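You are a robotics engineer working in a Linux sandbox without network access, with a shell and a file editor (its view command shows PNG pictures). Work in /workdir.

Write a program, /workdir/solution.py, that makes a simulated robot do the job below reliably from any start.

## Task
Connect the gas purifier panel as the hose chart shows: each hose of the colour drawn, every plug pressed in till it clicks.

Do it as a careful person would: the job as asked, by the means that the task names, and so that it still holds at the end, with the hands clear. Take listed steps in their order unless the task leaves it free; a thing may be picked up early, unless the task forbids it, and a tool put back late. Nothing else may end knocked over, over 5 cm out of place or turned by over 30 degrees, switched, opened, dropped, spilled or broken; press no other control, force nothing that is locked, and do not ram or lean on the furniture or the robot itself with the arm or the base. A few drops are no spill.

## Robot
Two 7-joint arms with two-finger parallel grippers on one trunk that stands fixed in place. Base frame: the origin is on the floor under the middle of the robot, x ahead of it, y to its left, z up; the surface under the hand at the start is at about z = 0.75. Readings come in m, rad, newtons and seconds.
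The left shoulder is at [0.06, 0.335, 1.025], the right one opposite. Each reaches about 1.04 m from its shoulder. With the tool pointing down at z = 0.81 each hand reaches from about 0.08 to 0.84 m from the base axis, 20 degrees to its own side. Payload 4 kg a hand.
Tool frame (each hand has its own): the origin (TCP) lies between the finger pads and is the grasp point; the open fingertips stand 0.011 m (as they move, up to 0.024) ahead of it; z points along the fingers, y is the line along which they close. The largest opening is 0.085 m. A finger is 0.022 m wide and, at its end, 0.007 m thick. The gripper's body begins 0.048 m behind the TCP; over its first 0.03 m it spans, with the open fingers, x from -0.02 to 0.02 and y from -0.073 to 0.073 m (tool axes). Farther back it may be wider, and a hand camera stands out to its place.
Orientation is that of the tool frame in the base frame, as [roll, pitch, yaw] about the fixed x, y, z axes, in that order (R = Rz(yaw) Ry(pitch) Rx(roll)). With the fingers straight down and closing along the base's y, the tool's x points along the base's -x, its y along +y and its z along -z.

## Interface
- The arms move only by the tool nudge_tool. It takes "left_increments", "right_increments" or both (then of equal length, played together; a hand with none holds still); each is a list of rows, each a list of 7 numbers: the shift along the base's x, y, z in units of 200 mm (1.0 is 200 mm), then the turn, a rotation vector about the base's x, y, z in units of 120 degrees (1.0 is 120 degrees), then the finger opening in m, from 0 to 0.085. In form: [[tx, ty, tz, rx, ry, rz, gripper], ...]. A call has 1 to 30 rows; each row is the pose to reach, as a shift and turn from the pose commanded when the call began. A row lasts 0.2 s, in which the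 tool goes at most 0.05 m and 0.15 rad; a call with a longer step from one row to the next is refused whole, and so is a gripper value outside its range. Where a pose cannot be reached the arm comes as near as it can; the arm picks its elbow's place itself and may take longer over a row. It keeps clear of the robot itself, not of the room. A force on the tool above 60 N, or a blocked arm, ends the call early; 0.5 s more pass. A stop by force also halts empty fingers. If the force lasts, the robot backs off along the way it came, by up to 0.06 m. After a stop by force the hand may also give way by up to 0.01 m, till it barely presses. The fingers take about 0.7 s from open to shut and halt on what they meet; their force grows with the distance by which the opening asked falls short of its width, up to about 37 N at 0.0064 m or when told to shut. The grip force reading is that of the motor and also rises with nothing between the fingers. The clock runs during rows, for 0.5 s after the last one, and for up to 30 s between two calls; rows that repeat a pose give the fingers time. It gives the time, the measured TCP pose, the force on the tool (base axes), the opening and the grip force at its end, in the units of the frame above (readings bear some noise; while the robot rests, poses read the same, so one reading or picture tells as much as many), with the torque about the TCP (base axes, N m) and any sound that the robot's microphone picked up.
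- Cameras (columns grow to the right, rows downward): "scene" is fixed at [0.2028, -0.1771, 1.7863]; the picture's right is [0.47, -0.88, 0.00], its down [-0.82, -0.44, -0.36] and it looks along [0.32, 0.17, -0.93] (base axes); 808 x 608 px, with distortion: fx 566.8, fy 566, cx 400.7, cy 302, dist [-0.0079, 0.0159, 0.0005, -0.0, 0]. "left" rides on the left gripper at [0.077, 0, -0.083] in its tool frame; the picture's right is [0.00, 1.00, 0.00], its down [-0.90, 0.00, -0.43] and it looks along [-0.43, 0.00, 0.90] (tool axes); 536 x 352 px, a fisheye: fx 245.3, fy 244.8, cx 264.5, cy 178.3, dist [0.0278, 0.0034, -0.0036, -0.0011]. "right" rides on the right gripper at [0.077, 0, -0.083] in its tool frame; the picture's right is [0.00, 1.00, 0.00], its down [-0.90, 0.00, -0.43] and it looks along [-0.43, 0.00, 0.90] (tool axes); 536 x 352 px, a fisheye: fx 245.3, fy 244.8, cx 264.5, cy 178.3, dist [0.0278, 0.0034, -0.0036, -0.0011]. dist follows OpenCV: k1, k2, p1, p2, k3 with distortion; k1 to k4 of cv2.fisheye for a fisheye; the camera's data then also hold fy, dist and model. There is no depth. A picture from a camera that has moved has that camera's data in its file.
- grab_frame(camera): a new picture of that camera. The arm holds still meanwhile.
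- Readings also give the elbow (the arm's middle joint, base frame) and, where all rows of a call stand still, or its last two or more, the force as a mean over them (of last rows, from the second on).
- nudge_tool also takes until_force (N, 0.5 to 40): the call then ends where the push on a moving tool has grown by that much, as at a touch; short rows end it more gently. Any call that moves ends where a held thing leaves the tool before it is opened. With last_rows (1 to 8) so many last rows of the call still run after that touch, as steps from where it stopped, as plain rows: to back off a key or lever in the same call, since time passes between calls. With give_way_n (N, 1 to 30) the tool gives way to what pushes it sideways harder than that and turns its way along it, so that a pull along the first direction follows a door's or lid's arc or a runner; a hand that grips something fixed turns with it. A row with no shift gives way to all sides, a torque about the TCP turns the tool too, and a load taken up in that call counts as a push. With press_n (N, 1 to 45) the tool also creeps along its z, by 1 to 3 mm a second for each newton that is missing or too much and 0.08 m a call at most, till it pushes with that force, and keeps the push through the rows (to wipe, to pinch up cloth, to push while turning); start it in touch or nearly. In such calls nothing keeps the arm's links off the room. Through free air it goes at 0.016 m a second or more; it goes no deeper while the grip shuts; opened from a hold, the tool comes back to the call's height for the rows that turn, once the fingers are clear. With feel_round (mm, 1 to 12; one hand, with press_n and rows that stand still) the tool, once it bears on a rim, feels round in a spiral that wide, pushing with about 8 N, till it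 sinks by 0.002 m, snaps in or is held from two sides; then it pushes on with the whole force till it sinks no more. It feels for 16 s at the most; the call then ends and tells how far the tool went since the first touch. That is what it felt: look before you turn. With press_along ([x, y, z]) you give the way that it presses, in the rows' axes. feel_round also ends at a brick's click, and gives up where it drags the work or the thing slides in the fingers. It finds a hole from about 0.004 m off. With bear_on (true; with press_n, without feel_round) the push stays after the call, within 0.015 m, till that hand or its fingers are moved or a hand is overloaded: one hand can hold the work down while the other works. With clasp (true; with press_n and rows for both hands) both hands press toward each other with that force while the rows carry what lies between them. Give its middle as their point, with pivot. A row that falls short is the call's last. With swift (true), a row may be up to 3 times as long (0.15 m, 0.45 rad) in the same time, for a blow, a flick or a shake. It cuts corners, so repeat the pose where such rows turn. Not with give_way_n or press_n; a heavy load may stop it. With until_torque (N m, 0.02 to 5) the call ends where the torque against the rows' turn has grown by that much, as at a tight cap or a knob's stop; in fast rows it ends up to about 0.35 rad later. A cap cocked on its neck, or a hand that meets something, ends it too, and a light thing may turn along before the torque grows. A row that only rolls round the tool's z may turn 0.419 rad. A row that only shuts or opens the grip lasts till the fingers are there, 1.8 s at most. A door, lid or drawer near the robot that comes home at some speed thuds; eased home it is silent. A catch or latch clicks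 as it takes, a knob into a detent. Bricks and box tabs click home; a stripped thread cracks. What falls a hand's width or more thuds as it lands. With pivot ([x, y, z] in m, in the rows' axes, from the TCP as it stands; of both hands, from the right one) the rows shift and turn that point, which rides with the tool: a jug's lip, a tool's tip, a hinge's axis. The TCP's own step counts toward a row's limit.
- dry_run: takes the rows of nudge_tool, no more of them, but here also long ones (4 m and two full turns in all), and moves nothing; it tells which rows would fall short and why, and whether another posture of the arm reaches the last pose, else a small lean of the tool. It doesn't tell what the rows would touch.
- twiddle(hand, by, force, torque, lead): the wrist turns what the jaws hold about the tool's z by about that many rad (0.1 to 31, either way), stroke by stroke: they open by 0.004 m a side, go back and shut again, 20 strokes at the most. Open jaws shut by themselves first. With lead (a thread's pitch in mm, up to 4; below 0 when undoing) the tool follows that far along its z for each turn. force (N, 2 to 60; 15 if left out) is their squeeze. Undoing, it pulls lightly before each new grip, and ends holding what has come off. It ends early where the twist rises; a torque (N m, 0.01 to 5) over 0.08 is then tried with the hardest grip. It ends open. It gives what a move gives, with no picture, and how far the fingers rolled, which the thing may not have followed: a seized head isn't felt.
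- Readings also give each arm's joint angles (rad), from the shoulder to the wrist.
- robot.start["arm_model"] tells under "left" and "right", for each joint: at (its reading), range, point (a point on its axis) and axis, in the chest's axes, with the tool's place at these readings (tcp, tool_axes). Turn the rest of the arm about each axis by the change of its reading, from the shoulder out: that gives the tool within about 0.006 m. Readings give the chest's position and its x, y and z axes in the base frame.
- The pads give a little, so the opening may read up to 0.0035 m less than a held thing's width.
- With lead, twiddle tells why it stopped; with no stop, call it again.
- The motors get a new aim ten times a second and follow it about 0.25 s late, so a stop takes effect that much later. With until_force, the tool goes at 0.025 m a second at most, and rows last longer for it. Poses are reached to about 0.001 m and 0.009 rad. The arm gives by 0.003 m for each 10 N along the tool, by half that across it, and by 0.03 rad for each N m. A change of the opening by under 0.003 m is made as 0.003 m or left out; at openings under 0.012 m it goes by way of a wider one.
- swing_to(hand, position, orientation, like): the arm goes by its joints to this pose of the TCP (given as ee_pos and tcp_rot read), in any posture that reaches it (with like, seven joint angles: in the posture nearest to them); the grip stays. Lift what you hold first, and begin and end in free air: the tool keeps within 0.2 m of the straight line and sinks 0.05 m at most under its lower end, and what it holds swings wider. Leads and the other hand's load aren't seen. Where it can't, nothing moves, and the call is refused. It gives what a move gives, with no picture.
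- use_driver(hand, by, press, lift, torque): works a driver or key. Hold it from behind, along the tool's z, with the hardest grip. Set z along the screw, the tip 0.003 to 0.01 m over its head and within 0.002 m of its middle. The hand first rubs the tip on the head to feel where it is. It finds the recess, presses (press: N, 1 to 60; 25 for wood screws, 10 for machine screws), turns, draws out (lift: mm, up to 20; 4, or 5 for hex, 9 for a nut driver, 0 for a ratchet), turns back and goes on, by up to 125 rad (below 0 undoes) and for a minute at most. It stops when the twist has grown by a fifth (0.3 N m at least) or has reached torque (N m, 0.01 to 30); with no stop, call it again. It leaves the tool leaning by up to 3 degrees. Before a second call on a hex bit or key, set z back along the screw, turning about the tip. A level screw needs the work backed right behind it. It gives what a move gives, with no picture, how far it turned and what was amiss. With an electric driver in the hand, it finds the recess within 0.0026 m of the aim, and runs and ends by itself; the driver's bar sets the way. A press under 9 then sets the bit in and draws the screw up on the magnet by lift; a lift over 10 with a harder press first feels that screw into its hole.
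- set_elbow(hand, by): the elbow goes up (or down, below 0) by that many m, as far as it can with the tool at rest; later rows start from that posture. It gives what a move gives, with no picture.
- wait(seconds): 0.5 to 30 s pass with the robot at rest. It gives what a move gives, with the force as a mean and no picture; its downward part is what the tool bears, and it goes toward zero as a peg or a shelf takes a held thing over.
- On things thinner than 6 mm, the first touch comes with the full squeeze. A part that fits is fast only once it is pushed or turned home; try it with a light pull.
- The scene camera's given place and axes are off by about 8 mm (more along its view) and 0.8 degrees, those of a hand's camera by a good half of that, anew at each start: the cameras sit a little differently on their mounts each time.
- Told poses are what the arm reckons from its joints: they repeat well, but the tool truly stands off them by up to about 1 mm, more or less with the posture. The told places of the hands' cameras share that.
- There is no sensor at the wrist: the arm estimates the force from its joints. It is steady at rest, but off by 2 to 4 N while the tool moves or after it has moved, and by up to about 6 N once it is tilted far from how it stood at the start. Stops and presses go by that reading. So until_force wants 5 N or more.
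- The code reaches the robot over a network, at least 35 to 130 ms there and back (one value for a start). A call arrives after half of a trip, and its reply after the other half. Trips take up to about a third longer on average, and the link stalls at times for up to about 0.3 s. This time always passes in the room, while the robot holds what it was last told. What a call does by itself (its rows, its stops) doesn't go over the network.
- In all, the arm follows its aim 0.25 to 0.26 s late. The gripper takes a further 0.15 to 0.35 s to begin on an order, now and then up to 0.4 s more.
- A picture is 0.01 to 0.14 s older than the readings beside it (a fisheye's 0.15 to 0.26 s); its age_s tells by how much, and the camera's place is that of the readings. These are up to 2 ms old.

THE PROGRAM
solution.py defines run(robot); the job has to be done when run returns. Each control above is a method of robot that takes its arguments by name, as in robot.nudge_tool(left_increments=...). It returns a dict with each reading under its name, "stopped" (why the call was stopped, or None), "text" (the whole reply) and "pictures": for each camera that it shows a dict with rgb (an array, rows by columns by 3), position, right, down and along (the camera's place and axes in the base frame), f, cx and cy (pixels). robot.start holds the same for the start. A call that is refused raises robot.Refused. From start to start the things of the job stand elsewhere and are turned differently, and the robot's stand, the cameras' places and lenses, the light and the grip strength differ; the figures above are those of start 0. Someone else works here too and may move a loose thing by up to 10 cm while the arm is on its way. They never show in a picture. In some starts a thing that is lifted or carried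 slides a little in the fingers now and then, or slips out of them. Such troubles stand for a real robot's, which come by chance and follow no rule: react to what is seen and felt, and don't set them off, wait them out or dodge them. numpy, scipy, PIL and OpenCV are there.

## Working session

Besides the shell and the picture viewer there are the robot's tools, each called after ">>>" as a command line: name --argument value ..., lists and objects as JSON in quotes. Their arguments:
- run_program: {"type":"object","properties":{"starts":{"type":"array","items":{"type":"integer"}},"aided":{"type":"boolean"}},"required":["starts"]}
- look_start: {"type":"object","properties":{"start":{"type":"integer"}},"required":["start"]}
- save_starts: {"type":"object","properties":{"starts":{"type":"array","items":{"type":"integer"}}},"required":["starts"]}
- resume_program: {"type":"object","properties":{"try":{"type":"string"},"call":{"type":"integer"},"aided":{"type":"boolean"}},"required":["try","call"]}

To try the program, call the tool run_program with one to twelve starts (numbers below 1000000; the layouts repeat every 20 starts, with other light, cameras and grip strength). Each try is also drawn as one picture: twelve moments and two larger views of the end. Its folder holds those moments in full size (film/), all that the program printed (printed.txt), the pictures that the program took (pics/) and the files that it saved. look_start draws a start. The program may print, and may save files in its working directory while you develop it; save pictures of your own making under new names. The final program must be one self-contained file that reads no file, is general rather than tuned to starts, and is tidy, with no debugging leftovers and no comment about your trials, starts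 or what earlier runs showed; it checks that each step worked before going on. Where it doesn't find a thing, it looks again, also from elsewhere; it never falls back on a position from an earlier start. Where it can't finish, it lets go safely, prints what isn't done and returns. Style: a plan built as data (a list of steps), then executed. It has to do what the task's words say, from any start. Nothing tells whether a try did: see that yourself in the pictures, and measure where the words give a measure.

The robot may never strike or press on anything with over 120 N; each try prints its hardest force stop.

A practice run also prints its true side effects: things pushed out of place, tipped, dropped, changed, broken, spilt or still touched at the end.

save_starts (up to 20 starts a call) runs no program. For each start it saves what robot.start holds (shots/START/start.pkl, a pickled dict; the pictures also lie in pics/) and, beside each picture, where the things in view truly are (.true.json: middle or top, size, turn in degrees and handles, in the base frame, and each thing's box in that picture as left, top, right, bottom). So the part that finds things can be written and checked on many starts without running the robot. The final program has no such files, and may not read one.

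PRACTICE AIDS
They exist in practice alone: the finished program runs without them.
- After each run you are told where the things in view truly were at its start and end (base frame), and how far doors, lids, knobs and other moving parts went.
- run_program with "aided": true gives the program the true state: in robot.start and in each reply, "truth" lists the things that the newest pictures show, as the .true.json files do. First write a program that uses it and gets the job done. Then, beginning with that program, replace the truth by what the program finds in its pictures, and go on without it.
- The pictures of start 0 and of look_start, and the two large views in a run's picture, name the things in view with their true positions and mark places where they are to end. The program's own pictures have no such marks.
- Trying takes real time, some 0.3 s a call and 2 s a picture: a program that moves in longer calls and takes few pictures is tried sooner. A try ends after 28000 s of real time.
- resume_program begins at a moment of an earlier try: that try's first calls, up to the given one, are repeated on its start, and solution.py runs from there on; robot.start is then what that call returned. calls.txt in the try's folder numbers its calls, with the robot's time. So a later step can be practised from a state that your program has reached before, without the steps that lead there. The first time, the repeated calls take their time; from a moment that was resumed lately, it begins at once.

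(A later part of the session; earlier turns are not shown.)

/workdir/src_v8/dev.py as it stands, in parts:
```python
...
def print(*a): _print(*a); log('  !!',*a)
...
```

>>> run_program --starts '[108,109,110,111,112,113,114,115,116,117,118,119]'

```text
start 108: the program crashed; ended at 409 s after 208 calls; force stops 0; side effects: hose brown1 a is still touched; picture: runs/044_start108/film.png
truly, at the start (base frame, m): brown gas hose middle [0.631, 0.252, 0.753]; brown hose plug middle [0.549, 0.274, 0.757], turned -91.0 degrees; brown hose plug middle [0.548, 0.234, 0.757], turned -92.0 degrees; brown gas hose middle [0.486, -0.142, 0.753]; brown hose plug middle [0.402, -0.157, 0.757], turned -67.0 degrees; brown hose plug middle [0.418, -0.194, 0.757], turned -67.0 degrees; brown gas hose middle [0.829, -0.291, 0.753]; brown hose plug middle [0.744, -0.282, 0.757], turned -82.0 degrees; brown hose plug middle [0.75, -0.322, 0.757], turned -83.0 degrees; red gas hose middle [0.535, 0.305, 0.753]; red hose plug middle [0.453, 0.326, 0.757], turned -94.0 degrees; red hose plug middle [0.451, 0.286, 0.757], turned -94.0 degrees; red gas hose middle [0.848, -0.217, 0.753]; red hose plug middle [0.764, -0.2, 0.757], turned -87.0 degrees; red hose plug middle [0.766, -0.24, 0.757], turned -88.0 degrees; blue gas hose middle [0.787, 0.297, 0.753]
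truly, at the end (base frame, m): brown gas hose middle [0.68, 0.013, 0.843]; brown hose plug middle [0.677, 0.104, 0.801], turned 168.0 degrees; brown hose plug middle [0.624, -0.052, 0.801], turned -36.0 degrees; brown gas hose middle [0.675, 0.228, 0.838]; brown hose plug middle [0.627, 0.256, 0.862], turned -174.0 degrees; brown hose plug middle [0.667, 0.127, 0.798], turned 139.0 degrees; brown gas hose middle [0.711, -0.08, 0.837]; brown hose plug middle [0.676, -0.052, 0.801], turned -104.0 degrees; brown hose plug middle [0.664, -0.124, 0.801], turned 25.0 degrees; red gas hose middle [0.569, 0.315, 0.757]; red hose plug middle [0.49, 0.32, 0.759], turned 83.0 degrees; red hose plug middle [0.492, 0.292, 0.758], turned 116.0 degrees; red gas hose middle [0.848, -0.217, 0.753]; red hose plug middle [0.764, -0.2, 0.757], turned -87.0 degrees; red hose plug middle [0.766, -0.24, 0.757], turned -88.0 degrees; blue gas hose middle [0.787, 0.297, 0.753]
Traceback (most recent call last):
  File "solution.py", line 1359, in run
    step(job, *arguments)
    ~~~~^^^^^^^^^^^^^^^^^
  File "solution.py", line 1319, in connect
    self.advance(colour, ends)
    ~~~~~~~~~~~~^^^^^^^^^^^^^^
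  File "solution.py", line 1311, in advance
    self.plug_in(colour, first, ends[first])
    ~~~~~~~~~~~~^^^^^^^^^^^^^^^^^^^^^^^^^^^^
  File "solution.py", line 1202, in plug_in
    self.approach(hand, socket)
    ~~~~~~~~~~~~~^^^^^^^^^^^^^^
  File "solution.py", line 1190, in approach
    self.go({hand: self.plug_pose(hand, socket, 0.07 if self.held[other] is None else 0.11),
                   ~~~~~~~~~~~~~~^^^^^^^^^^^^^^^^^^^^^^^^^^^^^^^^^^^^^^^^^^^^^^^^^^^^^^^^^^
  File "solution.py", line 1175, in plug_pose
    tilt = np.degrees(np.arctan2(plug.axis[0], plug.axis[2])) - self.YIELD
                                 ^^^^^^^^^
AttributeError: 'NoneType' object has no attribute 'axis'

start 109: the program ran to its end; ended at 981 s after 541 calls; force stops 0; side effects: none; picture: runs/044_start109/film.png
truly, at the start (base frame, m): brown gas hose middle [0.549, 0.317, 0.753]; brown hose plug middle [0.477, 0.345, 0.757], turned -112.0 degrees; brown hose plug middle [0.462, 0.308, 0.757], turned -112.0 degrees; brown gas hose middle [0.494, -0.117, 0.753]; brown hose plug middle [0.426, -0.065, 0.757], turned -114.0 degrees; brown hose plug middle [0.41, -0.101, 0.757], turned -114.0 degrees; brown gas hose middle [0.796, -0.218, 0.753]; brown hose plug middle [0.72, -0.179, 0.757], turned -104.0 degrees; brown hose plug middle [0.71, -0.218, 0.757], turned -104.0 degrees; red gas hose middle [0.587, 0.426, 0.753]; red hose plug middle [0.503, 0.438, 0.757], turned -84.0 degrees; red hose plug middle [0.507, 0.398, 0.757], turned -85.0 degrees; red gas hose middle [0.808, -0.119, 0.753]; red hose plug middle [0.728, -0.089, 0.757], turned -97.0 degrees; red hose plug middle [0.723, -0.129, 0.757], turned -97.0 degrees; blue gas hose middle [0.827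, 0.39, 0.753]
truly, at the end (base frame, m): brown gas hose middle [0.695, 0.22, 0.848]; brown hose plug middle [0.682, 0.272, 0.801], turned -178.0 degrees; brown hose plug middle [0.642, 0.201, 0.801], turned -73.0 degrees; brown gas hose middle [0.651, 0.128, 0.865]; brown hose plug middle [0.641, 0.045, 0.801], turned 0.0 degrees; brown hose plug middle [0.694, 0.2, 0.801], turned 172.0 degrees; brown gas hose middle [0.648, 0.006, 0.838]; brown hose plug middle [0.681, -0.028, 0.801], turned -2.0 degrees; brown hose plug middle [0.693, 0.044, 0.801], turned -146.0 degrees; red gas hose middle [0.564, 0.254, 0.863]; red hose plug middle [0.538, 0.201, 0.801], turned -33.0 degrees; red hose plug middle [0.616, 0.273, 0.801], turned -114.0 degrees; red gas hose middle [0.601, 0.04, 0.85]; red hose plug middle [0.537, 0.045, 0.801], turned -104.0 degrees; red hose plug middle [0.615, -0.027, 0.801], turned 58.0 degrees; blue gas hose middle [0.605, 0.236, 0.825]
HYDROGEN to CARBON IN: the red plug gave way to the hand
HYDROGEN to CARBON IN: the red plug gave way to the hand
HYDROGEN to CARBON IN: the red plug gave way to the hand

start 110: the program ran to its end; ended at 1033 s after 543 calls; force stops 0; side effects: none; picture: runs/044_start110/film.png
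truly, at the start (base frame, m): brown gas hose middle [0.66, 0.265, 0.753]; brown hose plug middle [0.577, 0.29, 0.757], turned -85.0 degrees; brown hose plug middle [0.58, 0.25, 0.757], turned -86.0 degrees; brown gas hose middle [0.477, -0.243, 0.754]; brown hose plug middle [0.39, -0.225, 0.757], turned -72.0 degrees; brown hose plug middle [0.403, -0.263, 0.757], turned -72.0 degrees; brown gas hose middle [0.772, -0.303, 0.753]; brown hose plug middle [0.69, -0.277, 0.757], turned -94.0 degrees; brown hose plug middle [0.687, -0.316, 0.757], turned -95.0 degrees; red gas hose middle [0.461, 0.319, 0.753]; red hose plug middle [0.385, 0.358, 0.757], turned -104.0 degrees; red hose plug middle [0.376, 0.319, 0.757], turned -104.0 degrees; red gas hose middle [0.745, -0.221, 0.753]; red hose plug middle [0.663, -0.198, 0.757], turned -92.0 degrees; red hose plug middle [0.661, -0.238, 0.757], turned -92.0 degrees; blue gas hose middle [0.771, 0.308, 0.753]
truly, at the end (base frame, m): brown gas hose middle [0.618, 0.015, 0.842]; brown hose plug middle [0.606, 0.108, 0.801], turned 163.0 degrees; brown hose plug middle [0.57, -0.052, 0.801], turned -57.0 degrees; brown gas hose middle [0.607, 0.116, 0.855]; brown hose plug middle [0.587, 0.178, 0.801], turned -82.0 degrees; brown hose plug middle [0.555, 0.103, 0.801], turned -95.0 degrees; brown gas hose middle [0.583, -0.088, 0.84]; brown hose plug middle [0.616, -0.12, 0.801], turned 2.0 degrees; brown hose plug middle [0.621, -0.047, 0.801], turned -131.0 degrees; red gas hose middle [0.539, -0.069, 0.846]; red hose plug middle [0.466, -0.063, 0.801], turned -157.0 degrees; red hose plug middle [0.551, -0.127, 0.801], turned 5.0 degrees; red gas hose middle [0.521, 0.113, 0.846]; red hose plug middle [0.522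, 0.172, 0.801], turned -173.0 degrees; red hose plug middle [0.451, 0.093, 0.801], turned -12.0 degrees; blue gas hose middle [0.514, 0.13, 0.837]
OXYGEN OUT to CARRIER: the brown plug gave way to the hand
DUST OUT to FLAME: the blue plug gave way to the hand
CARBON OUT to FUEL: a plug slipped out of the fingers

start 111: the program ran to its end; ended at 1015 s after 528 calls; force stops 0; side effects: none; picture: runs/044_start111/film.png
truly, at the start (base frame, m): brown gas hose middle [0.488, 0.136, 0.753]; brown hose plug middle [0.403, 0.127, 0.757], turned -70.0 degrees; brown hose plug middle [0.416, 0.089, 0.757], turned -71.0 degrees; brown gas hose middle [0.542, -0.381, 0.753]; brown hose plug middle [0.463, -0.349, 0.757], turned -98.0 degrees; brown hose plug middle [0.457, -0.388, 0.757], turned -99.0 degrees; brown gas hose middle [0.878, -0.398, 0.753]; brown hose plug middle [0.802, -0.359, 0.757], turned -104.0 degrees; brown hose plug middle [0.792, -0.398, 0.757], turned -104.0 degrees; red gas hose middle [0.558, 0.266, 0.753]; red hose plug middle [0.471, 0.277, 0.757], turned -77.0 degrees; red hose plug middle [0.48, 0.238, 0.757], turned -78.0 degrees; red gas hose middle [0.784, -0.329, 0.753]; red hose plug middle [0.701, -0.328, 0.757], turned -83.0 degrees; red hose plug middle [0.706, -0.368, 0.757], turned -84.0 degrees; blue gas hose middle [0.86, 0.199, 0.753]
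truly, at the end (base frame, m): brown gas hose middle [0.626, 0.052, 0.832]; brown hose plug middle [0.636, -0.002, 0.801], turned -33.0 degrees; brown hose plug middle [0.68, 0.068, 0.801], turned 177.0 degrees; brown gas hose middle [0.642, -0.075, 0.865]; brown hose plug middle [0.627, -0.158, 0.801], turned -7.0 degrees; brown hose plug middle [0.688, -0.005, 0.801], turned 166.0 degrees; brown gas hose middle [0.713, -0.19, 0.834]; brown hose plug middle [0.679, -0.161, 0.801], turned -103.0 degrees; brown hose plug middle [0.663, -0.232, 0.801], turned 19.0 degrees; red gas hose middle [0.567, 0.053, 0.875]; red hose plug middle [0.532, 0.004, 0.801], turned -47.0 degrees; red hose plug middle [0.615, 0.072, 0.801], turned 124.0 degrees; red gas hose middle [0.587, -0.16, 0.853]; red hose plug middle [0.523, -0.152, 0.801], turned -80.0 degrees; red hose plug middle [0.597, -0.228, 0.801], turned 35.0 degrees; blue gas hose middle [0.599, 0.032, 0.837]
HELIUM to MOISTURE IN: the brown plug gave way to the hand

start 112: the program ran to its end; ended at 1006 s after 526 calls; force stops 0; side effects: none; picture: runs/044_start112/film.png
truly, at the start (base frame, m): brown gas hose middle [0.494, 0.186, 0.753]; brown hose plug middle [0.429, 0.242, 0.757], turned -118.0 degrees; brown hose plug middle [0.411, 0.207, 0.758], turned -118.0 degrees; brown gas hose middle [0.457, -0.243, 0.753]; brown hose plug middle [0.372, -0.245, 0.757], turned -75.0 degrees; brown hose plug middle [0.382, -0.284, 0.757], turned -75.0 degrees; brown gas hose middle [0.842, -0.287, 0.753]; brown hose plug middle [0.764, -0.256, 0.757], turned -98.0 degrees; brown hose plug middle [0.759, -0.295, 0.757], turned -98.0 degrees; red gas hose middle [0.649, 0.315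, 0.753]; red hose plug middle [0.583, 0.347, 0.757], turned -107.0 degrees; red hose plug middle [0.571, 0.309, 0.757], turned -107.0 degrees; red gas hose middle [0.747, -0.244, 0.753]; red hose plug middle [0.673, -0.202, 0.757], turned -106.0 degrees; red hose plug middle [0.662, -0.241, 0.757], turned -106.0 degrees; blue gas hose middle [0.777, 0.301, 0.753]
truly, at the end (base frame, m): brown gas hose middle [0.641, 0.006, 0.856]; brown hose plug middle [0.639, 0.093, 0.801], turned -133.0 degrees; brown hose plug middle [0.584, -0.062, 0.801], turned -39.0 degrees; brown gas hose middle [0.649, 0.119, 0.843]; brown hose plug middle [0.628, 0.165, 0.801], turned -144.0 degrees; brown hose plug middle [0.587, 0.094, 0.801], turned -29.0 degrees; brown gas hose middle [0.67, -0.088, 0.833]; brown hose plug middle [0.636, -0.063, 0.801], turned -108.0 degrees; brown hose plug middle [0.623, -0.135, 0.801], turned 25.0 degrees; red gas hose middle [0.493, 0.155, 0.853]; red hose plug middle [0.483, 0.096, 0.801], turned -18.0 degrees; red hose plug middle [0.562, 0.166, 0.801], turned -173.0 degrees; red gas hose middle [0.544, -0.065, 0.846]; red hose plug middle [0.48, -0.06, 0.801], turned -104.0 degrees; red hose plug middle [0.557, -0.133, 0.801], turned 47.0 degrees; blue gas hose middle [0.551, 0.134, 0.818]
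HYDROGEN to CARBON IN: the red plug gave way to the hand

start 113: the program ran to its end; ended at 1080 s after 592 calls; force stops 0; side effects: none; picture: runs/044_start113/film.png
truly, at the start (base frame, m): brown gas hose middle [0.527, 0.18, 0.753]; brown hose plug middle [0.455, 0.223, 0.757], turned -112.0 degrees; brown hose plug middle [0.44, 0.186, 0.757], turned -112.0 degrees; brown gas hose middle [0.503, -0.222, 0.753]; brown hose plug middle [0.416, -0.22, 0.757], turned -68.0 degrees; brown hose plug middle [0.431, -0.258, 0.757], turned -68.0 degrees; brown gas hose middle [0.876, -0.304, 0.753]; brown hose plug middle [0.791, -0.309, 0.757], turned -74.0 degrees; brown hose plug middle [0.802, -0.347, 0.757], turned -74.0 degrees; red gas hose middle [0.609, 0.266, 0.753]; red hose plug middle [0.529, 0.297, 0.757], turned -97.0 degrees; red hose plug middle [0.524, 0.257, 0.757], turned -98.0 degrees; red gas hose middle [0.794, -0.257, 0.753]; red hose plug middle [0.707, -0.248, 0.757], turned -76.0 degrees; red hose plug middle [0.717, -0.287, 0.757], turned -76.0 degrees; blue gas hose middle [0.775, 0.288, 0.753]
truly, at the end (base frame, m): brown gas hose middle [0.691, -0.039, 0.84]; brown hose plug middle [0.694, 0.052, 0.801], turned 157.0 degrees; brown hose plug middle [0.63, -0.1, 0.801], turned -33.0 degrees; brown gas hose middle [0.703, 0.077, 0.853]; brown hose plug middle [0.687, 0.125, 0.801], turned -92.0 degrees; brown hose plug middle [0.642, 0.056, 0.801], turned -48.0 degrees; brown gas hose middle [0.703, -0.134, 0.82]; brown hose plug middle [0.682, -0.104, 0.801], turned -109.0 degrees; brown hose plug middle [0.665, -0.175, 0.801], turned 116.0 degrees; red gas hose middle [0.567, 0.114, 0.873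]; red hose plug middle [0.538, 0.063, 0.801], turned -47.0 degrees; red hose plug middle [0.621, 0.129, 0.801], turned 145.0 degrees; red gas hose middle [0.592, -0.103, 0.845]; red hose plug middle [0.527, -0.092, 0.801], turned -116.0 degrees; red hose plug middle [0.599, -0.17, 0.801], turned 50.0 degrees; blue gas hose middle [0.564, 0.1, 0.88]
OXYGEN OUT to CARRIER: a hand did not get to its place (out of reach)
HELIUM to MOISTURE IN: a plug slipped out of the fingers
AIR to DUST IN: the blue plug gave way to the hand
DUST OUT to FLAME: the blue plug gave way to the hand
HYDROGEN to CARBON IN: the red plug gave way to the hand

start 114: the program ran to its end; ended at 1938 s after 1055 calls; force stops 0; side effects: none; picture: runs/044_start114/film.png
truly, at the start (base frame, m): brown gas hose middle [0.608, 0.283, 0.753]; brown hose plug middle [0.523, 0.27, 0.757], turned -68.0 degrees; brown hose plug middle [0.538, 0.233, 0.757], turned -68.0 degrees; brown gas hose middle [0.59, -0.312, 0.753]; brown hose plug middle [0.509, -0.283, 0.757], turned -96.0 degrees; brown hose plug middle [0.505, -0.323, 0.757], turned -96.0 degrees; brown gas hose middle [0.82, -0.313, 0.753]; brown hose plug middle [0.742, -0.278, 0.757], turned -101.0 degrees; brown hose plug middle [0.735, -0.317, 0.757], turned -101.0 degrees; red gas hose middle [0.447, 0.355, 0.753]; red hose plug middle [0.362, 0.335, 0.757], turned -58.0 degrees; red hose plug middle [0.383, 0.301, 0.757], turned -58.0 degrees; red gas hose middle [0.776, -0.188, 0.753]; red hose plug middle [0.708, -0.132, 0.757], turned -96.0 degrees; red hose plug middle [0.703, -0.172, 0.757], turned -97.0 degrees; blue gas hose middle [0.786, 0.293, 0.753]
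truly, at the end (base frame, m): brown gas hose middle [0.626, 0.002, 0.841]; brown hose plug middle [0.623, 0.093, 0.801], turned 160.0 degrees; brown hose plug middle [0.57, -0.063, 0.801], turned -34.0 degrees; brown gas hose middle [0.559, 0.134, 0.859]; brown hose plug middle [0.571, 0.093, 0.801], turned -41.0 degrees; brown hose plug middle [0.612, 0.165, 0.801], turned 169.0 degrees; brown gas hose middle [0.582, -0.099, 0.84]; brown hose plug middle [0.61, -0.135, 0.801], turned -3.0 degrees; brown hose plug middle [0.622, -0.063, 0.801], turned -144.0 degrees; red gas hose middle [0.497, 0.141, 0.871]; red hose plug middle [0.467, 0.094, 0.801], turned -42.0 degrees; red hose plug middle [0.546, 0.165, 0.801], turned -150.0 degrees; red gas hose middle [0.529, -0.076, 0.846]; red hose plug middle [0.466, -0.062, 0.801], turned -129.0 degrees; red hose plug middle [0.544, -0.135, 0.801], turned 33.0 degrees; blue gas hose middle [0.534, 0.138, 0.84]
OXYGEN OUT to CARRIER: the brown plug gave way to the hand
OXYGEN OUT to CARRIER: the brown plug gave way to the hand
HELIUM to MOISTURE IN: the brown plug gave way to the hand
HELIUM to MOISTURE IN: the brown plug gave way to the hand
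DUST OUT to FLAME: the blue plug gave way to the hand
DUST OUT to FLAME: the blue plug does not hang as it seemed to
DUST OUT to FLAME: the blue plug hangs aslant
DUST OUT to FLAME: the blue plug gave way to the hand
DUST OUT to FLAME: the blue plug hangs aslant
DUST OUT to FLAME: the blue plug gave way to the hand
DUST OUT to FLAME: the blue plug gave way to the hand
DUST OUT to FLAME: the blue plug gave way to the hand
DUST OUT to FLAME: the blue plug gave way to the hand
DUST OUT to FLAME: the blue plug gave way to the hand
HYDROGEN to CARBON IN: the red plug gave way to the hand
HYDROGEN to CARBON IN: the red plug gave way to the hand

start 115: the program ran to its end; ended at 1055 s after 574 calls; force stops 0; side effects: none; picture: runs/044_start115/film.png
truly, at the start (base frame, m): brown gas hose middle [0.62, 0.264, 0.753]; brown hose plug middle [0.551, 0.28, 0.757], turned -76.0 degrees; brown hose plug middle [0.561, 0.241, 0.757], turned -76.0 degrees; brown gas hose middle [0.457, -0.227, 0.753]; brown hose plug middle [0.375, -0.202, 0.757], turned -94.0 degrees; brown hose plug middle [0.372, -0.242, 0.757], turned -94.0 degrees; brown gas hose middle [0.773, -0.279, 0.753]; brown hose plug middle [0.688, -0.273, 0.757], turned -80.0 degrees; brown hose plug middle [0.695, -0.313, 0.757], turned -80.0 degrees; red gas hose middle [0.452, 0.281, 0.753]; red hose plug middle [0.386, 0.335, 0.757], turned -116.0 degrees; red hose plug middle [0.369, 0.299, 0.757], turned -116.0 degrees; red gas hose middle [0.74, -0.216, 0.753]; red hose plug middle [0.658, -0.19, 0.757], turned -93.0 degrees; red hose plug middle [0.656, -0.238, 0.757], turned -89.0 degrees; blue gas hose middle [0.739, 0.278, 0.753]
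truly, at the end (base frame, m): brown gas hose middle [0.604, 0.003, 0.845]; brown hose plug middle [0.601, 0.1, 0.801], turned 135.0 degrees; brown hose plug middle [0.555, -0.057, 0.801], turned -59.0 degrees; brown gas hose middle [0.566, 0.131, 0.88]; brown hose plug middle [0.549, 0.098, 0.801], turned -40.0 degrees; brown hose plug middle [0.586, 0.172, 0.801], turned -176.0 degrees; brown gas hose middle [0.648, -0.091, 0.846]; brown hose plug middle [0.608, -0.055, 0.801], turned -103.0 degrees; brown hose plug middle [0.599, -0.128, 0.801], turned -90.0 degrees; red gas hose middle [0.511, 0.118, 0.824]; red hose plug middle [0.52, 0.169, 0.801], turned 130.0 degrees; red hose plug middle [0.445, 0.094, 0.801], turned -72.0 degrees; red gas hose middle [0.515, -0.063, 0.836]; red hose plug middle [0.451, -0.062, 0.801], turned -102.0 degrees; red hose plug middle [0.533, -0.13, 0.801], turned 62.0 degrees; blue gas hose middle [0.518, -0.116, 0.833]
HELIUM to MOISTURE IN: the brown plug gave way to the hand
HELIUM to MOISTURE IN: the brown plug gave way to the hand
CARBON OUT to FUEL: the red plug is no longer where it was
HYDROGEN to CARBON IN: the red plug is no longer where it was

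start 116: the program ran to its end; ended at 1065 s after 566 calls; force stops 0; side effects: none; picture: runs/044_start116/film.png
truly, at the start (base frame, m): brown gas hose middle [0.516, 0.205, 0.753]; brown hose plug middle [0.435, 0.231, 0.757], turned -94.0 degrees; brown hose plug middle [0.432, 0.191, 0.757], turned -94.0 degrees; brown gas hose middle [0.456, -0.292, 0.755]; brown hose plug middle [0.378, -0.261, 0.757], turned -64.0 degrees; brown hose plug middle [0.396, -0.297, 0.757], turned -64.0 degrees; brown gas hose middle [0.802, -0.349, 0.753]; brown hose plug middle [0.719, -0.329, 0.757], turned -90.0 degrees; brown hose plug middle [0.719, -0.369, 0.757], turned -91.0 degrees; red gas hose middle [0.662, 0.289, 0.753]; red hose plug middle [0.589, 0.311, 0.757], turned -91.0 degrees; red hose plug middle [0.589, 0.271, 0.757], turned -91.0 degrees; red gas hose middle [0.753, -0.19, 0.753]; red hose plug middle [0.696, -0.139, 0.757], turned -77.0 degrees; red hose plug middle [0.705, -0.178, 0.757], turned -77.0 degrees; blue gas hose middle [0.781, 0.256, 0.753]
truly, at the end (base frame, m): brown gas hose middle [0.592, -0.033, 0.84]; brown hose plug middle [0.582, 0.058, 0.801], turned 160.0 degrees; brown hose plug middle [0.541, -0.102, 0.801], turned -30.0 degrees; brown gas hose middle [0.581, 0.09, 0.827]; brown hose plug middle [0.564, 0.129, 0.801], turned 128.0 degrees; brown hose plug middle [0.53, 0.054, 0.801], turned 17.0 degrees; brown gas hose middle [0.553, -0.138, 0.845]; brown hose plug middle [0.587, -0.17, 0.801], turned 4.0 degrees; brown hose plug middle [0.593, -0.098, 0.801], turned -143.0 degrees; red gas hose middle [0.458, -0.165, 0.866]; red hose plug middle [0.521, -0.176, 0.801], turned 36.0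 degrees; red hose plug middle [0.438, -0.11, 0.801], turned -121.0 degrees; red gas hose middle [0.485, 0.092, 0.837]; red hose plug middle [0.498, 0.123, 0.801], turned 91.0 degrees; red hose plug middle [0.426, 0.046, 0.801], turned 28.0 degrees; blue gas hose middle [0.49, 0.076, 0.836]

start 117: the program ran to its end; ended at 1018 s after 529 calls; force stops 1, the hardest at 60 N; side effects: none; picture: runs/044_start117/film.png
truly, at the start (base frame, m): brown gas hose middle [0.571, 0.31, 0.753]; brown hose plug middle [0.488, 0.331, 0.757], turned -91.0 degrees; brown hose plug middle [0.488, 0.292, 0.757], turned -91.0 degrees; brown gas hose middle [0.648, -0.266, 0.753]; brown hose plug middle [0.579, -0.215, 0.758], turned -113.0 degrees; brown hose plug middle [0.564, -0.253, 0.757], turned -113.0 degrees; brown gas hose middle [0.739, -0.254, 0.754]; brown hose plug middle [0.659, -0.223, 0.757], turned -98.0 degrees; brown hose plug middle [0.654, -0.263, 0.758], turned -98.0 degrees; red gas hose middle [0.508, 0.362, 0.753]; red hose plug middle [0.434, 0.399, 0.757], turned -108.0 degrees; red hose plug middle [0.421, 0.361, 0.757], turned -108.0 degrees; red gas hose middle [0.756, -0.173, 0.753]; red hose plug middle [0.677, -0.141, 0.757], turned -99.0 degrees; red hose plug middle [0.67, -0.18, 0.757], turned -99.0 degrees; blue gas hose middle [0.754, 0.369, 0.753]
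truly, at the end (base frame, m): brown gas hose middle [0.648, -0.056, 0.85]; brown hose plug middle [0.616, -0.009, 0.801], turned -141.0 degrees; brown hose plug middle [0.597, -0.08, 0.801], turned -44.0 degrees; brown gas hose middle [0.627, 0.063, 0.835]; brown hose plug middle [0.63, 0.146, 0.801], turned -147.0 degrees; brown hose plug middle [0.564, -0.004, 0.801], turned 19.0 degrees; brown gas hose middle [0.597, 0.183, 0.881]; brown hose plug middle [0.579, 0.151, 0.801], turned -50.0 degrees; brown hose plug middle [0.625, 0.219, 0.801], turned 154.0 degrees; red gas hose middle [0.539, 0.159, 0.84]; red hose plug middle [0.559, 0.225, 0.801], turned 117.0 degrees; red hose plug middle [0.475, 0.161, 0.801], turned -78.0 degrees; red gas hose middle [0.523, -0.004, 0.833]; red hose plug middle [0.461, 0.005, 0.801], turned -115.0 degrees; red hose plug middle [0.532, -0.073, 0.801], turned 55.0 degrees; blue gas hose middle [0.548, 0.19, 0.826]
HELIUM to MOISTURE IN: the brown plug gave way to the hand
DUST OUT to FLAME: the blue plug gave way to the hand

start 118: the program ran to its end; ended at 974 s after 546 calls; force stops 0; side effects: none; picture: runs/044_start118/film.png
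truly, at the start (base frame, m): brown gas hose middle [0.449, 0.275, 0.755]; brown hose plug middle [0.363, 0.272, 0.757], turned -73.0 degrees; brown hose plug middle [0.375, 0.233, 0.757], turned -73.0 degrees; brown gas hose middle [0.508, -0.334, 0.753]; brown hose plug middle [0.45, -0.272, 0.757], turned -124.0 degrees; brown hose plug middle [0.427, -0.305, 0.757], turned -124.0 degrees; brown gas hose middle [0.778, -0.306, 0.753]; brown hose plug middle [0.698, -0.278, 0.757], turned -95.0 degrees; brown hose plug middle [0.694, -0.318, 0.757], turned -96.0 degrees; red gas hose middle [0.546, 0.289, 0.753]; red hose plug middle [0.465, 0.316, 0.757], turned -95.0 degrees; red hose plug middle [0.462, 0.276, 0.757], turned -95.0 degrees; red gas hose middle [0.798, -0.2, 0.753]; red hose plug middle [0.712, -0.178, 0.757], turned -76.0 degrees; red hose plug middle [0.722, -0.217, 0.757], turned -77.0 degrees; blue gas hose middle [0.735, 0.26, 0.753]
truly, at the end (base frame, m): brown gas hose middle [0.607, 0.147, 0.879]; brown hose plug middle [0.583, 0.11, 0.801], turned -18.0 degrees; brown hose plug middle [0.623, 0.182, 0.801], turned -106.0 degrees; brown gas hose middle [0.597, 0.036, 0.869]; brown hose plug middle [0.583, -0.046, 0.801], turned -1.0 degrees; brown hose plug middle [0.635, 0.11, 0.801], turned 168.0 degrees; brown gas hose middle [0.59, -0.085, 0.838]; brown hose plug middle [0.623, -0.118, 0.801], turned -1.0 degrees; brown hose plug middle [0.635, -0.046, 0.801], turned -148.0 degrees; red gas hose middle [0.544, 0.114, 0.842]; red hose plug middle [0.557, 0.182, 0.801], turned 130.0 degrees; red hose plug middle [0.479, 0.11, 0.801], turned -76.0 degrees; red gas hose middle [0.544, -0.058, 0.85]; red hose plug middle [0.479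, -0.046, 0.801], turned -125.0 degrees; red hose plug middle [0.557, -0.118, 0.801], turned 43.0 degrees; blue gas hose middle [0.547, 0.147, 0.828]
OXYGEN OUT to CARRIER: the brown plug gave way to the hand
OXYGEN IN to MOISTURE OUT: the brown plug gave way to the hand
HELIUM to MOISTURE IN: the brown plug gave way to the hand
HELIUM to MOISTURE IN: the brown plug gave way to the hand
DUST OUT to FLAME: the blue plug gave way to the hand

start 119: the program ran to its end; ended at 1205 s after 660 calls; force stops 0; side effects: none; picture: runs/044_start119/film.png
truly, at the start (base frame, m): brown gas hose middle [0.501, 0.241, 0.753]; brown hose plug middle [0.424, 0.277, 0.757], turned -102.0 degrees; brown hose plug middle [0.416, 0.238, 0.757], turned -102.0 degrees; brown gas hose middle [0.471, -0.167, 0.753]; brown hose plug middle [0.412, -0.104, 0.757], turned -124.0 degrees; brown hose plug middle [0.39, -0.137, 0.757], turned -124.0 degrees; brown gas hose middle [0.855, -0.253, 0.755]; brown hose plug middle [0.773, -0.228, 0.758], turned -93.0 degrees; brown hose plug middle [0.771, -0.268, 0.757], turned -94.0 degrees; red gas hose middle [0.695, 0.379, 0.753]; red hose plug middle [0.615, 0.411, 0.757], turned -99.0 degrees; red hose plug middle [0.61, 0.371, 0.757], turned -99.0 degrees; red gas hose middle [0.78, -0.225, 0.753]; red hose plug middle [0.698, -0.203, 0.757], turned -91.0 degrees; red hose plug middle [0.697, -0.243, 0.757], turned -91.0 degrees; blue gas hose middle [0.81, 0.344, 0.753]
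truly, at the end (base frame, m): brown gas hose middle [0.665, 0.045, 0.844]; brown hose plug middle [0.662, 0.14, 0.801], turned 180.0 degrees; brown hose plug middle [0.611, -0.016, 0.801], turned -35.0 degrees; brown gas hose middle [0.62, 0.175, 0.879]; brown hose plug middle [0.61, 0.14, 0.801], turned -51.0 degrees; brown hose plug middle [0.65, 0.212, 0.801], turned 179.0 degrees; brown gas hose middle [0.698, -0.043, 0.837]; brown hose plug middle [0.663, -0.016, 0.801], turned -108.0 degrees; brown hose plug middle [0.651, -0.088, 0.801], turned 26.0 degrees; red gas hose middle [0.534, 0.192, 0.874]; red hose plug middle [0.507, 0.14, 0.801], turned -31.0 degrees; red hose plug middle [0.584, 0.212, 0.801], turned 147.0 degrees; red gas hose middle [0.57, -0.02, 0.836]; red hose plug middle [0.507, -0.016, 0.801], turned -105.0 degrees; red hose plug middle [0.585, -0.088, 0.801], turned 58.0 degrees; blue gas hose middle [0.549, 0.175, 0.878]
HELIUM to MOISTURE IN: the brown plug gave way to the hand
AIR to DUST IN: the blue plug gave way to the hand
AIR to DUST IN: a plug slipped out of the fingers
AIR to DUST IN: the blue plug gave way to the hand
AIR to DUST IN: the blue plug gave way to the hand
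DUST OUT to FLAME: the blue plug is no longer where it was
DUST OUT to FLAME: the blue plug gave way to the hand
HYDROGEN to CARBON IN: the red plug gave way to the hand
HYDROGEN to CARBON IN: the red plug gave way to the hand
```

```bash
cd /workdir; ls runs/044_start117 runs/044_start117/pics | head -20; ls runs/044_start117/pics | wc -l; head -5 runs/044_start117/calls.txt; grep -iv "nudge_tool$\|grab_frame$\|wait$\|set_elbow$" runs/044_start117/calls.txt | head; tail -12 runs/044_start108/calls.txt; ls runs/044_start108/pics | tail -8; cat runs/044_start108/printed.txt | head -5
```

```text
runs/044_start117:
calls.txt
film
film.png
pics
printed.txt
solution.py

runs/044_start117/pics:
000_left.json
000_left.png
000_right.json
000_right.png
000_scene.json
000_scene.png
006_left.json
006_left.png
007_right.json
007_right.png
009_left.json
328
1 10.6 s swing_to
2 22.9 s swing_to
3 24.7 s nudge_tool
4 24.8 s grab_frame
5 24.9 s grab_frame
1 10.6 s swing_to
2 22.9 s swing_to
197 397.1 s grab_frame
198 398.5 s nudge_tool
199 401.5 s nudge_tool
200 401.6 s grab_frame
201 401.8 s grab_frame
202 403.8 s nudge_tool
203 403.9 s grab_frame
204 405.7 s nudge_tool
205 405.8 s grab_frame
206 406.7 s nudge_tool
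207 407.5 s nudge_tool
208 408.7 s nudge_tool
234_right.json
234_right.png
235_left.json
235_left.png
237_right.json
237_right.png
239_right.json
239_right.png
Traceback (most recent call last):
```

View /workdir/runs/044_start108/film.png

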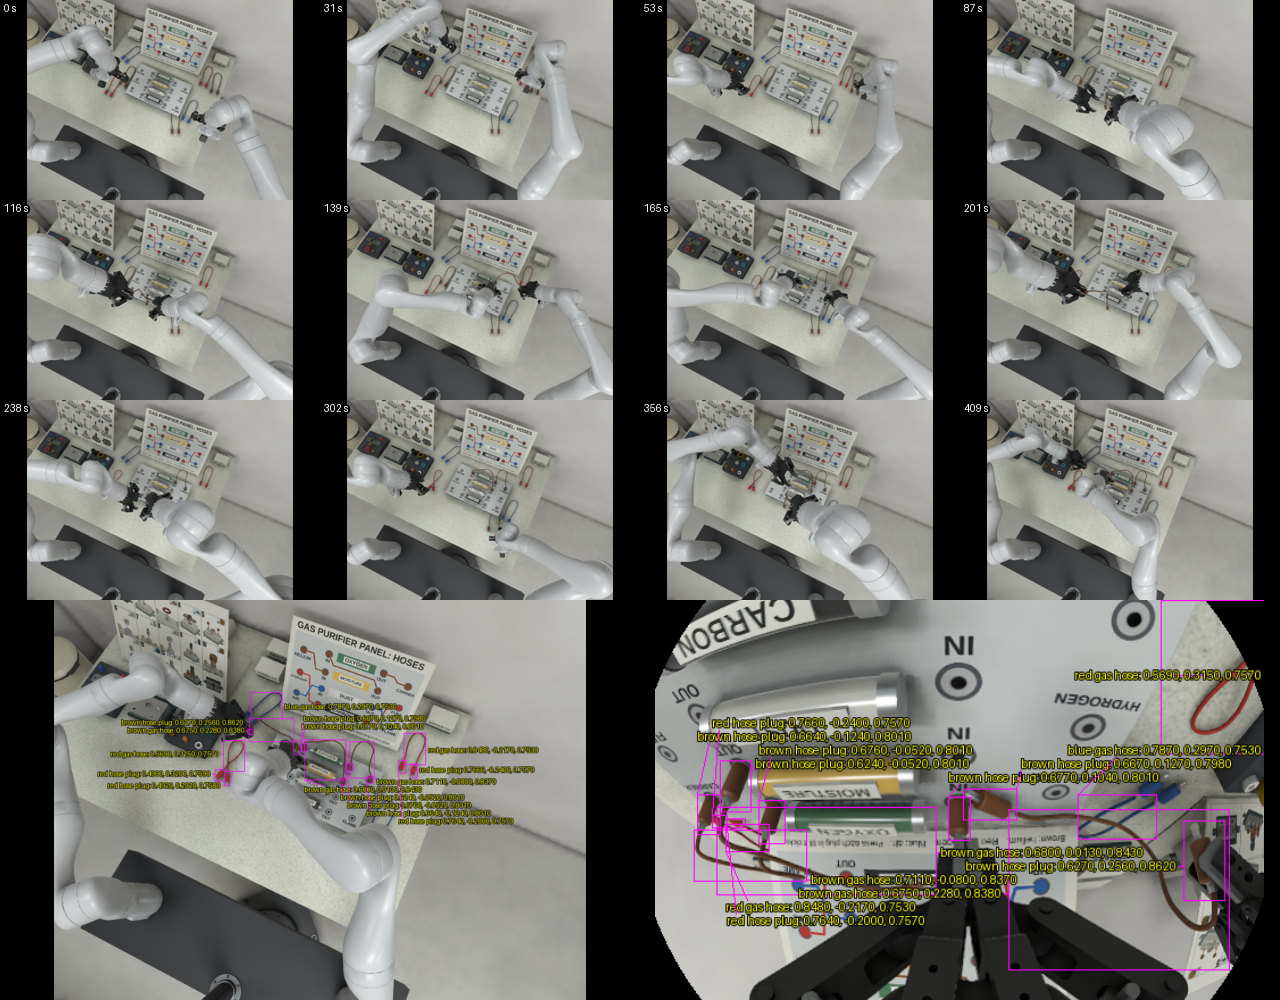

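```bash
cd /workdir; cat > cc.py <<'E'
import sys
L=[l.split() for l in open(f'runs/{sys.argv[1]}/calls.txt')]; t=0; o=[]
for l in L:
    d=float(l[1])-t; t=float(l[1]); k=l[3]
    o.append({'grab_frame':'.','wait':'w','set_elbow':'E','swing_to':'S'}.get(k) or f' {d:.1f} ')
    if int(l[0])%25==0: o.append(f'\n[{l[0]}]')
print(''.join(o).replace('  ',' '))
E
python3 cc.py 044_start117
```

```text
SS 1.8 .. 2.5 .. 2.3 .. 3.0 .. 2.8 .. 10.7 2.5 . 1.4 2.6 1.2 12.0 2.5 
[25] 3.0 w.w.. 3.8 1.4 . 1.8 .. 1.4 . 1.2 7.6 1.4 1.0 2.7 w.w.. 3.7 
[50] 1.4 . 2.5 .. 1.7 . 1.3 2.8 . 1.8 . 0.9 5.3 1.6 1.6 1.2 1.0 3.4 5.8 2.0 E. 1.4 .
[75] 0.8 6.5 1.6 1.6 1.2 1.0 3.3 5.2 3.5 . 1.5 2.4 1.2 12.0 3.0 3.8 w.w.. 4.5 2.1 . 1.8 
[100].. 1.4 . 1.3 7.7 1.4 1.0 2.0 w.w.. 3.9 1.4 . 1.7 .. 1.4 . 1.4 2.6 E
[125]. 1.8 . 0.8 3.8 1.6 1.6 1.2 1.0 3.3 5.1 2.3 . 1.4 . 0.8 8.8 1.7 1.5 1.2 1.0 3.3 5.3 3.0 .
[150] 1.9 2.8 1.2 2.6 1.4 1.2 12.2 4.2 3.8 w.w.. 3.1 2.2 . 1.7 .. 1.4 2.0 w.w
[175].. 3.3 1.4 . 1.8 .. 1.4 . 1.4 7.7 1.4 1.1 2.1 w.w.. 3.7 1.4 . 1.8 .
[200]. 1.7 . 1.2 3.3 . 1.8 . 0.8 7.7 1.6 1.6 1.7 1.6 1.2 1.0 3.4 6.2 1.8 . 1.4 . 0.8 3.8 1.6 
[225] 1.6 1.5 1.0 3.3 5.1 3.3 . 1.4 2.7 1.2 12.0 3.4 3.0 w.w.. 3.9 1.4 . 1.7 .. 1.4 
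[250]. 1.2 7.7 1.4 1.2 2.7 w.w.. 3.5 2.2 . 1.7 .. 1.6 . 1.3 3.0 . 1.8 . 1.1 
[275] 3.7 1.6 1.6 1.2 1.0 3.5 6.2 1.6 . 1.5 . 0.8 3.7 1.6 1.6 1.6 1.1 3.3 5.5 3.0 . 1.4 2.4 1.2 12.0 
[300] 4.2 3.1 w.w.. 3.2 1.4 . 1.8 .. 1.2 2.0 w.w.. 3.3 1.4 . 1.7 .
[325]. 1.6 . 1.2 7.8 1.2 1.0 2.0 w.w.. 3.4 1.4 . 1.8 .. 1.5 . 1.3 3.5 E.
[350] 1.7 . 0.9 5.1 1.6 1.6 1.6 1.6 1.6 1.0 3.4 5.9 1.6 . 1.4 . 0.9 17.2 1.6 1.1 1.3 . 1.4 . 0.8 
[375] 6.0 1.6 1.6 1.6 1.6 1.2 0.8 1.2 1.6 1.7 1.1 1.0 3.3 5.3 3.9 . 1.4 2.4 1.4 12.0 3.3 3.0 w.w
[400].. 4.4 2.2 . 1.8 .. 1.4 . 1.4 7.9 1.4 1.1 2.0 w.w.. 3.2 1.4 . 1.8 .
[425]. 1.5 . 1.2 2.8 . 1.8 . 0.9 3.8 1.7 1.6 1.2 1.0 3.3 5.9 1.6 E. 1.4 . 0.8 11.2 1.6 1.6 
[450] 1.6 1.6 1.6 1.0 3.3 5.3 4.4 . 1.5 2.3 1.4 12.0 3.6 3.1 w.w.. 4.4 2.1 . 1.8 ..
[475] 1.5 . 1.2 7.7 1.4 1.0 2.8 w.w.. 4.4 2.1 . 1.8 .. 1.7 . 1.3 3.0 . 1.8 .
[500] 0.8 7.8 1.6 1.6 1.6 1.6 1.2 1.0 3.4 6.1 1.9 . 1.5 . 0.8 3.9 1.6 1.6 1.2 1.0 3.3 5.5 3.2 ..
[525] 1.2 .. 1.7 
```

View /workdir/runs/044_start117/film.png

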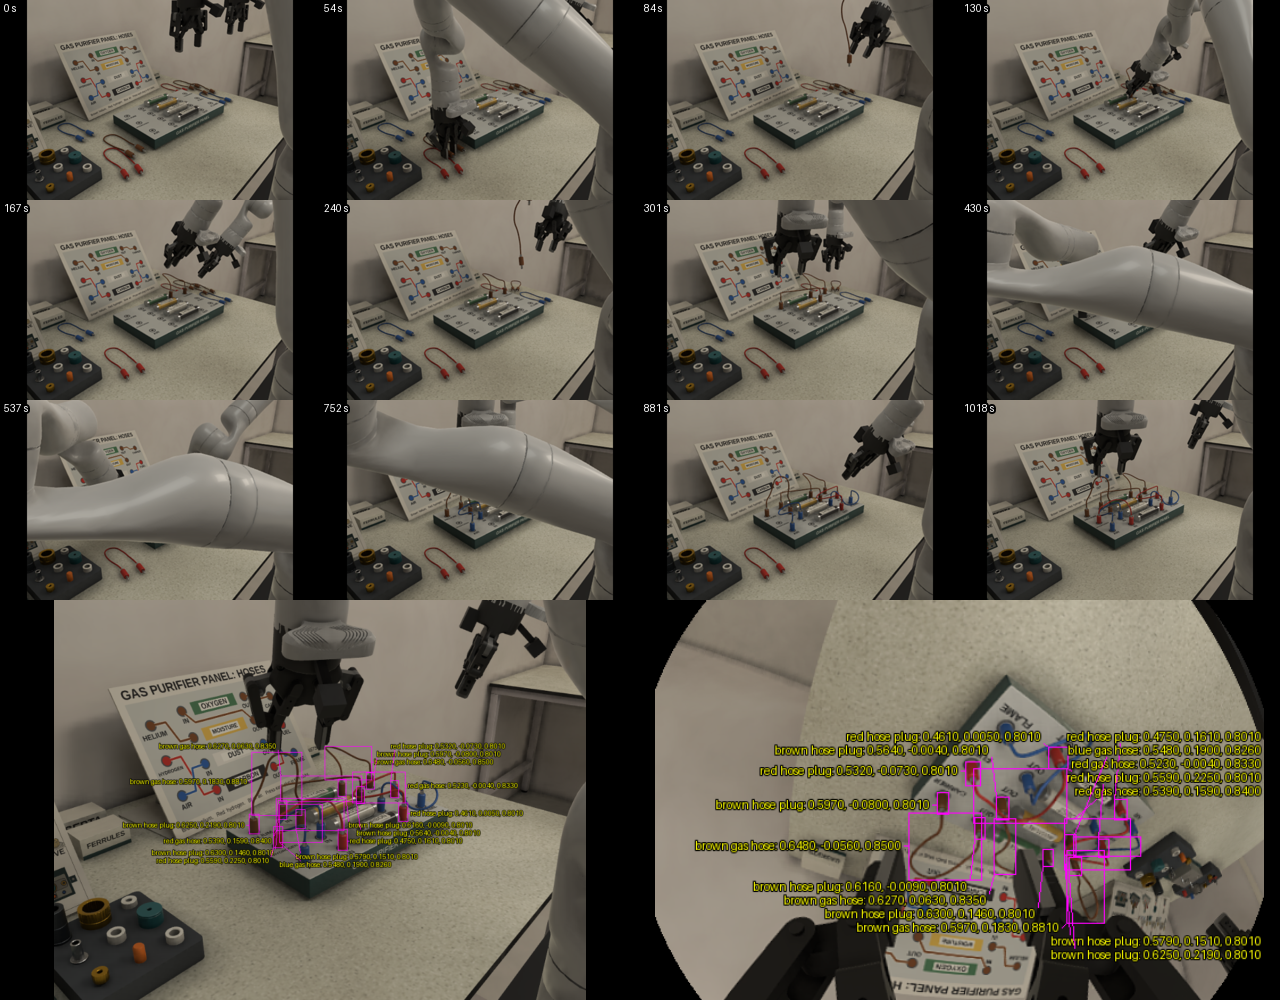

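```bash
cd /workdir; sed -n 149,158p runs/044_start117/calls.txt; cat > solution.py <<'E'
def run(robot):
    print(robot.start["stopped"], robot.start["text"][:900])
E
```

```text
149 301.4 s nudge_tool
150 301.5 s grab_frame
151 303.4 s nudge_tool
152 306.2 s nudge_tool
153 307.4 s nudge_tool
154 310.0 s nudge_tool
155 311.4 s nudge_tool
156 312.6 s nudge_tool
157 324.8 s nudge_tool
158 329.0 s nudge_tool
```

>>> resume_program --try "044_start117" --call 154

```text
start 117: the program ran to its end; ended at 310 s after 0 calls; force stops 0; side effects: hose brown2 b is still touched; picture: runs/045_start117/film.png
truly, at the start (base frame, m): brown gas hose middle [0.571, 0.31, 0.753]; brown hose plug middle [0.488, 0.331, 0.757], turned -91.0 degrees; brown hose plug middle [0.488, 0.292, 0.757], turned -91.0 degrees; brown gas hose middle [0.648, -0.266, 0.753]; brown hose plug middle [0.579, -0.215, 0.758], turned -113.0 degrees; brown hose plug middle [0.564, -0.253, 0.757], turned -113.0 degrees; brown gas hose middle [0.739, -0.254, 0.754]; brown hose plug middle [0.659, -0.223, 0.757], turned -98.0 degrees; brown hose plug middle [0.654, -0.263, 0.758], turned -98.0 degrees; red gas hose middle [0.508, 0.362, 0.753]; red hose plug middle [0.434, 0.399, 0.757], turned -108.0 degrees; red hose plug middle [0.421, 0.361, 0.757], turned -108.0 degrees; red gas hose middle [0.756, -0.173, 0.753]; red hose plug middle [0.677, -0.141, 0.757], turned -99.0 degrees; red hose plug middle [0.67, -0.18, 0.757], turned -99.0 degrees; blue gas hose middle [0.754, 0.369, 0.753]
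truly, at the end (base frame, m): brown gas hose middle [0.649, -0.056, 0.849]; brown hose plug middle [0.616, -0.01, 0.801], turned -142.0 degrees; brown hose plug middle [0.597, -0.08, 0.801], turned -44.0 degrees; brown gas hose middle [0.627, 0.063, 0.835]; brown hose plug middle [0.63, 0.146, 0.801], turned -146.0 degrees; brown hose plug middle [0.564, -0.004, 0.801], turned 19.0 degrees; brown gas hose middle [0.683, -0.293, 0.753]; brown hose plug middle [0.649, -0.216, 0.758], turned -143.0 degrees; brown hose plug middle [0.628, -0.23, 0.757], turned -152.0 degrees; red gas hose middle [0.508, 0.359, 0.753]; red hose plug middle [0.434, 0.399, 0.758], turned -108.0 degrees; red hose plug middle [0.42, 0.355, 0.758], turned -107.0 degrees; red gas hose middle [0.756, -0.173, 0.753]; red hose plug middle [0.677, -0.141, 0.757], turned -99.0 degrees; red hose plug middle [0.67, -0.18, 0.757], turned -99.0 degrees; blue gas hose middle [0.754, 0.369, 0.753]
None t: 310.0
left_ee_pos: [0.4397, 0.2951, 1.0199]
left_tcp_rot: [3.138, 0.349, 2.618]
left_contact_force: [1.7, 0.2, -1.1]
left_moment: [-0.09, 0.26, -0.14]
left_width: 0.0506
left_finger_force: 0.1
left_joint angles: [-1.157, 0.775, -1.904, 1.979, -2.267, -1.18, -0.443]
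left_elbow: [0.164, 0.601, 1.3301]
right_ee_pos: [0.6535, -0.2173, 0.7806]
right_tcp_rot: [3.133, 0.0, 2.216]
right_contact_force: [1.7, 1.4, 8.3]
right_moment: [-0.15, 0.07, 0.17]
right_width: 0.023
right_finger_force: 0.1
right_joint angles: [-0.161, 1.101, -0.784, 1.203, -2.372, -1.124, -1.58]
right_elbow: [0.4271, -0.3971, 1.2189]
right joints allow a turn about the tool's z of: [1.745, -4.887]
chest position: [-0.0001, 0.0001, 1.0248]
chest axes: [[1.0, 0.0, 0.0001], [0.0, 1.0, -0.0001], [-0.0001, 0.0001, 1.0]]
```

```bash
cd /workdir; cp final_v8.py solution.py
```

```text
(no output)
```

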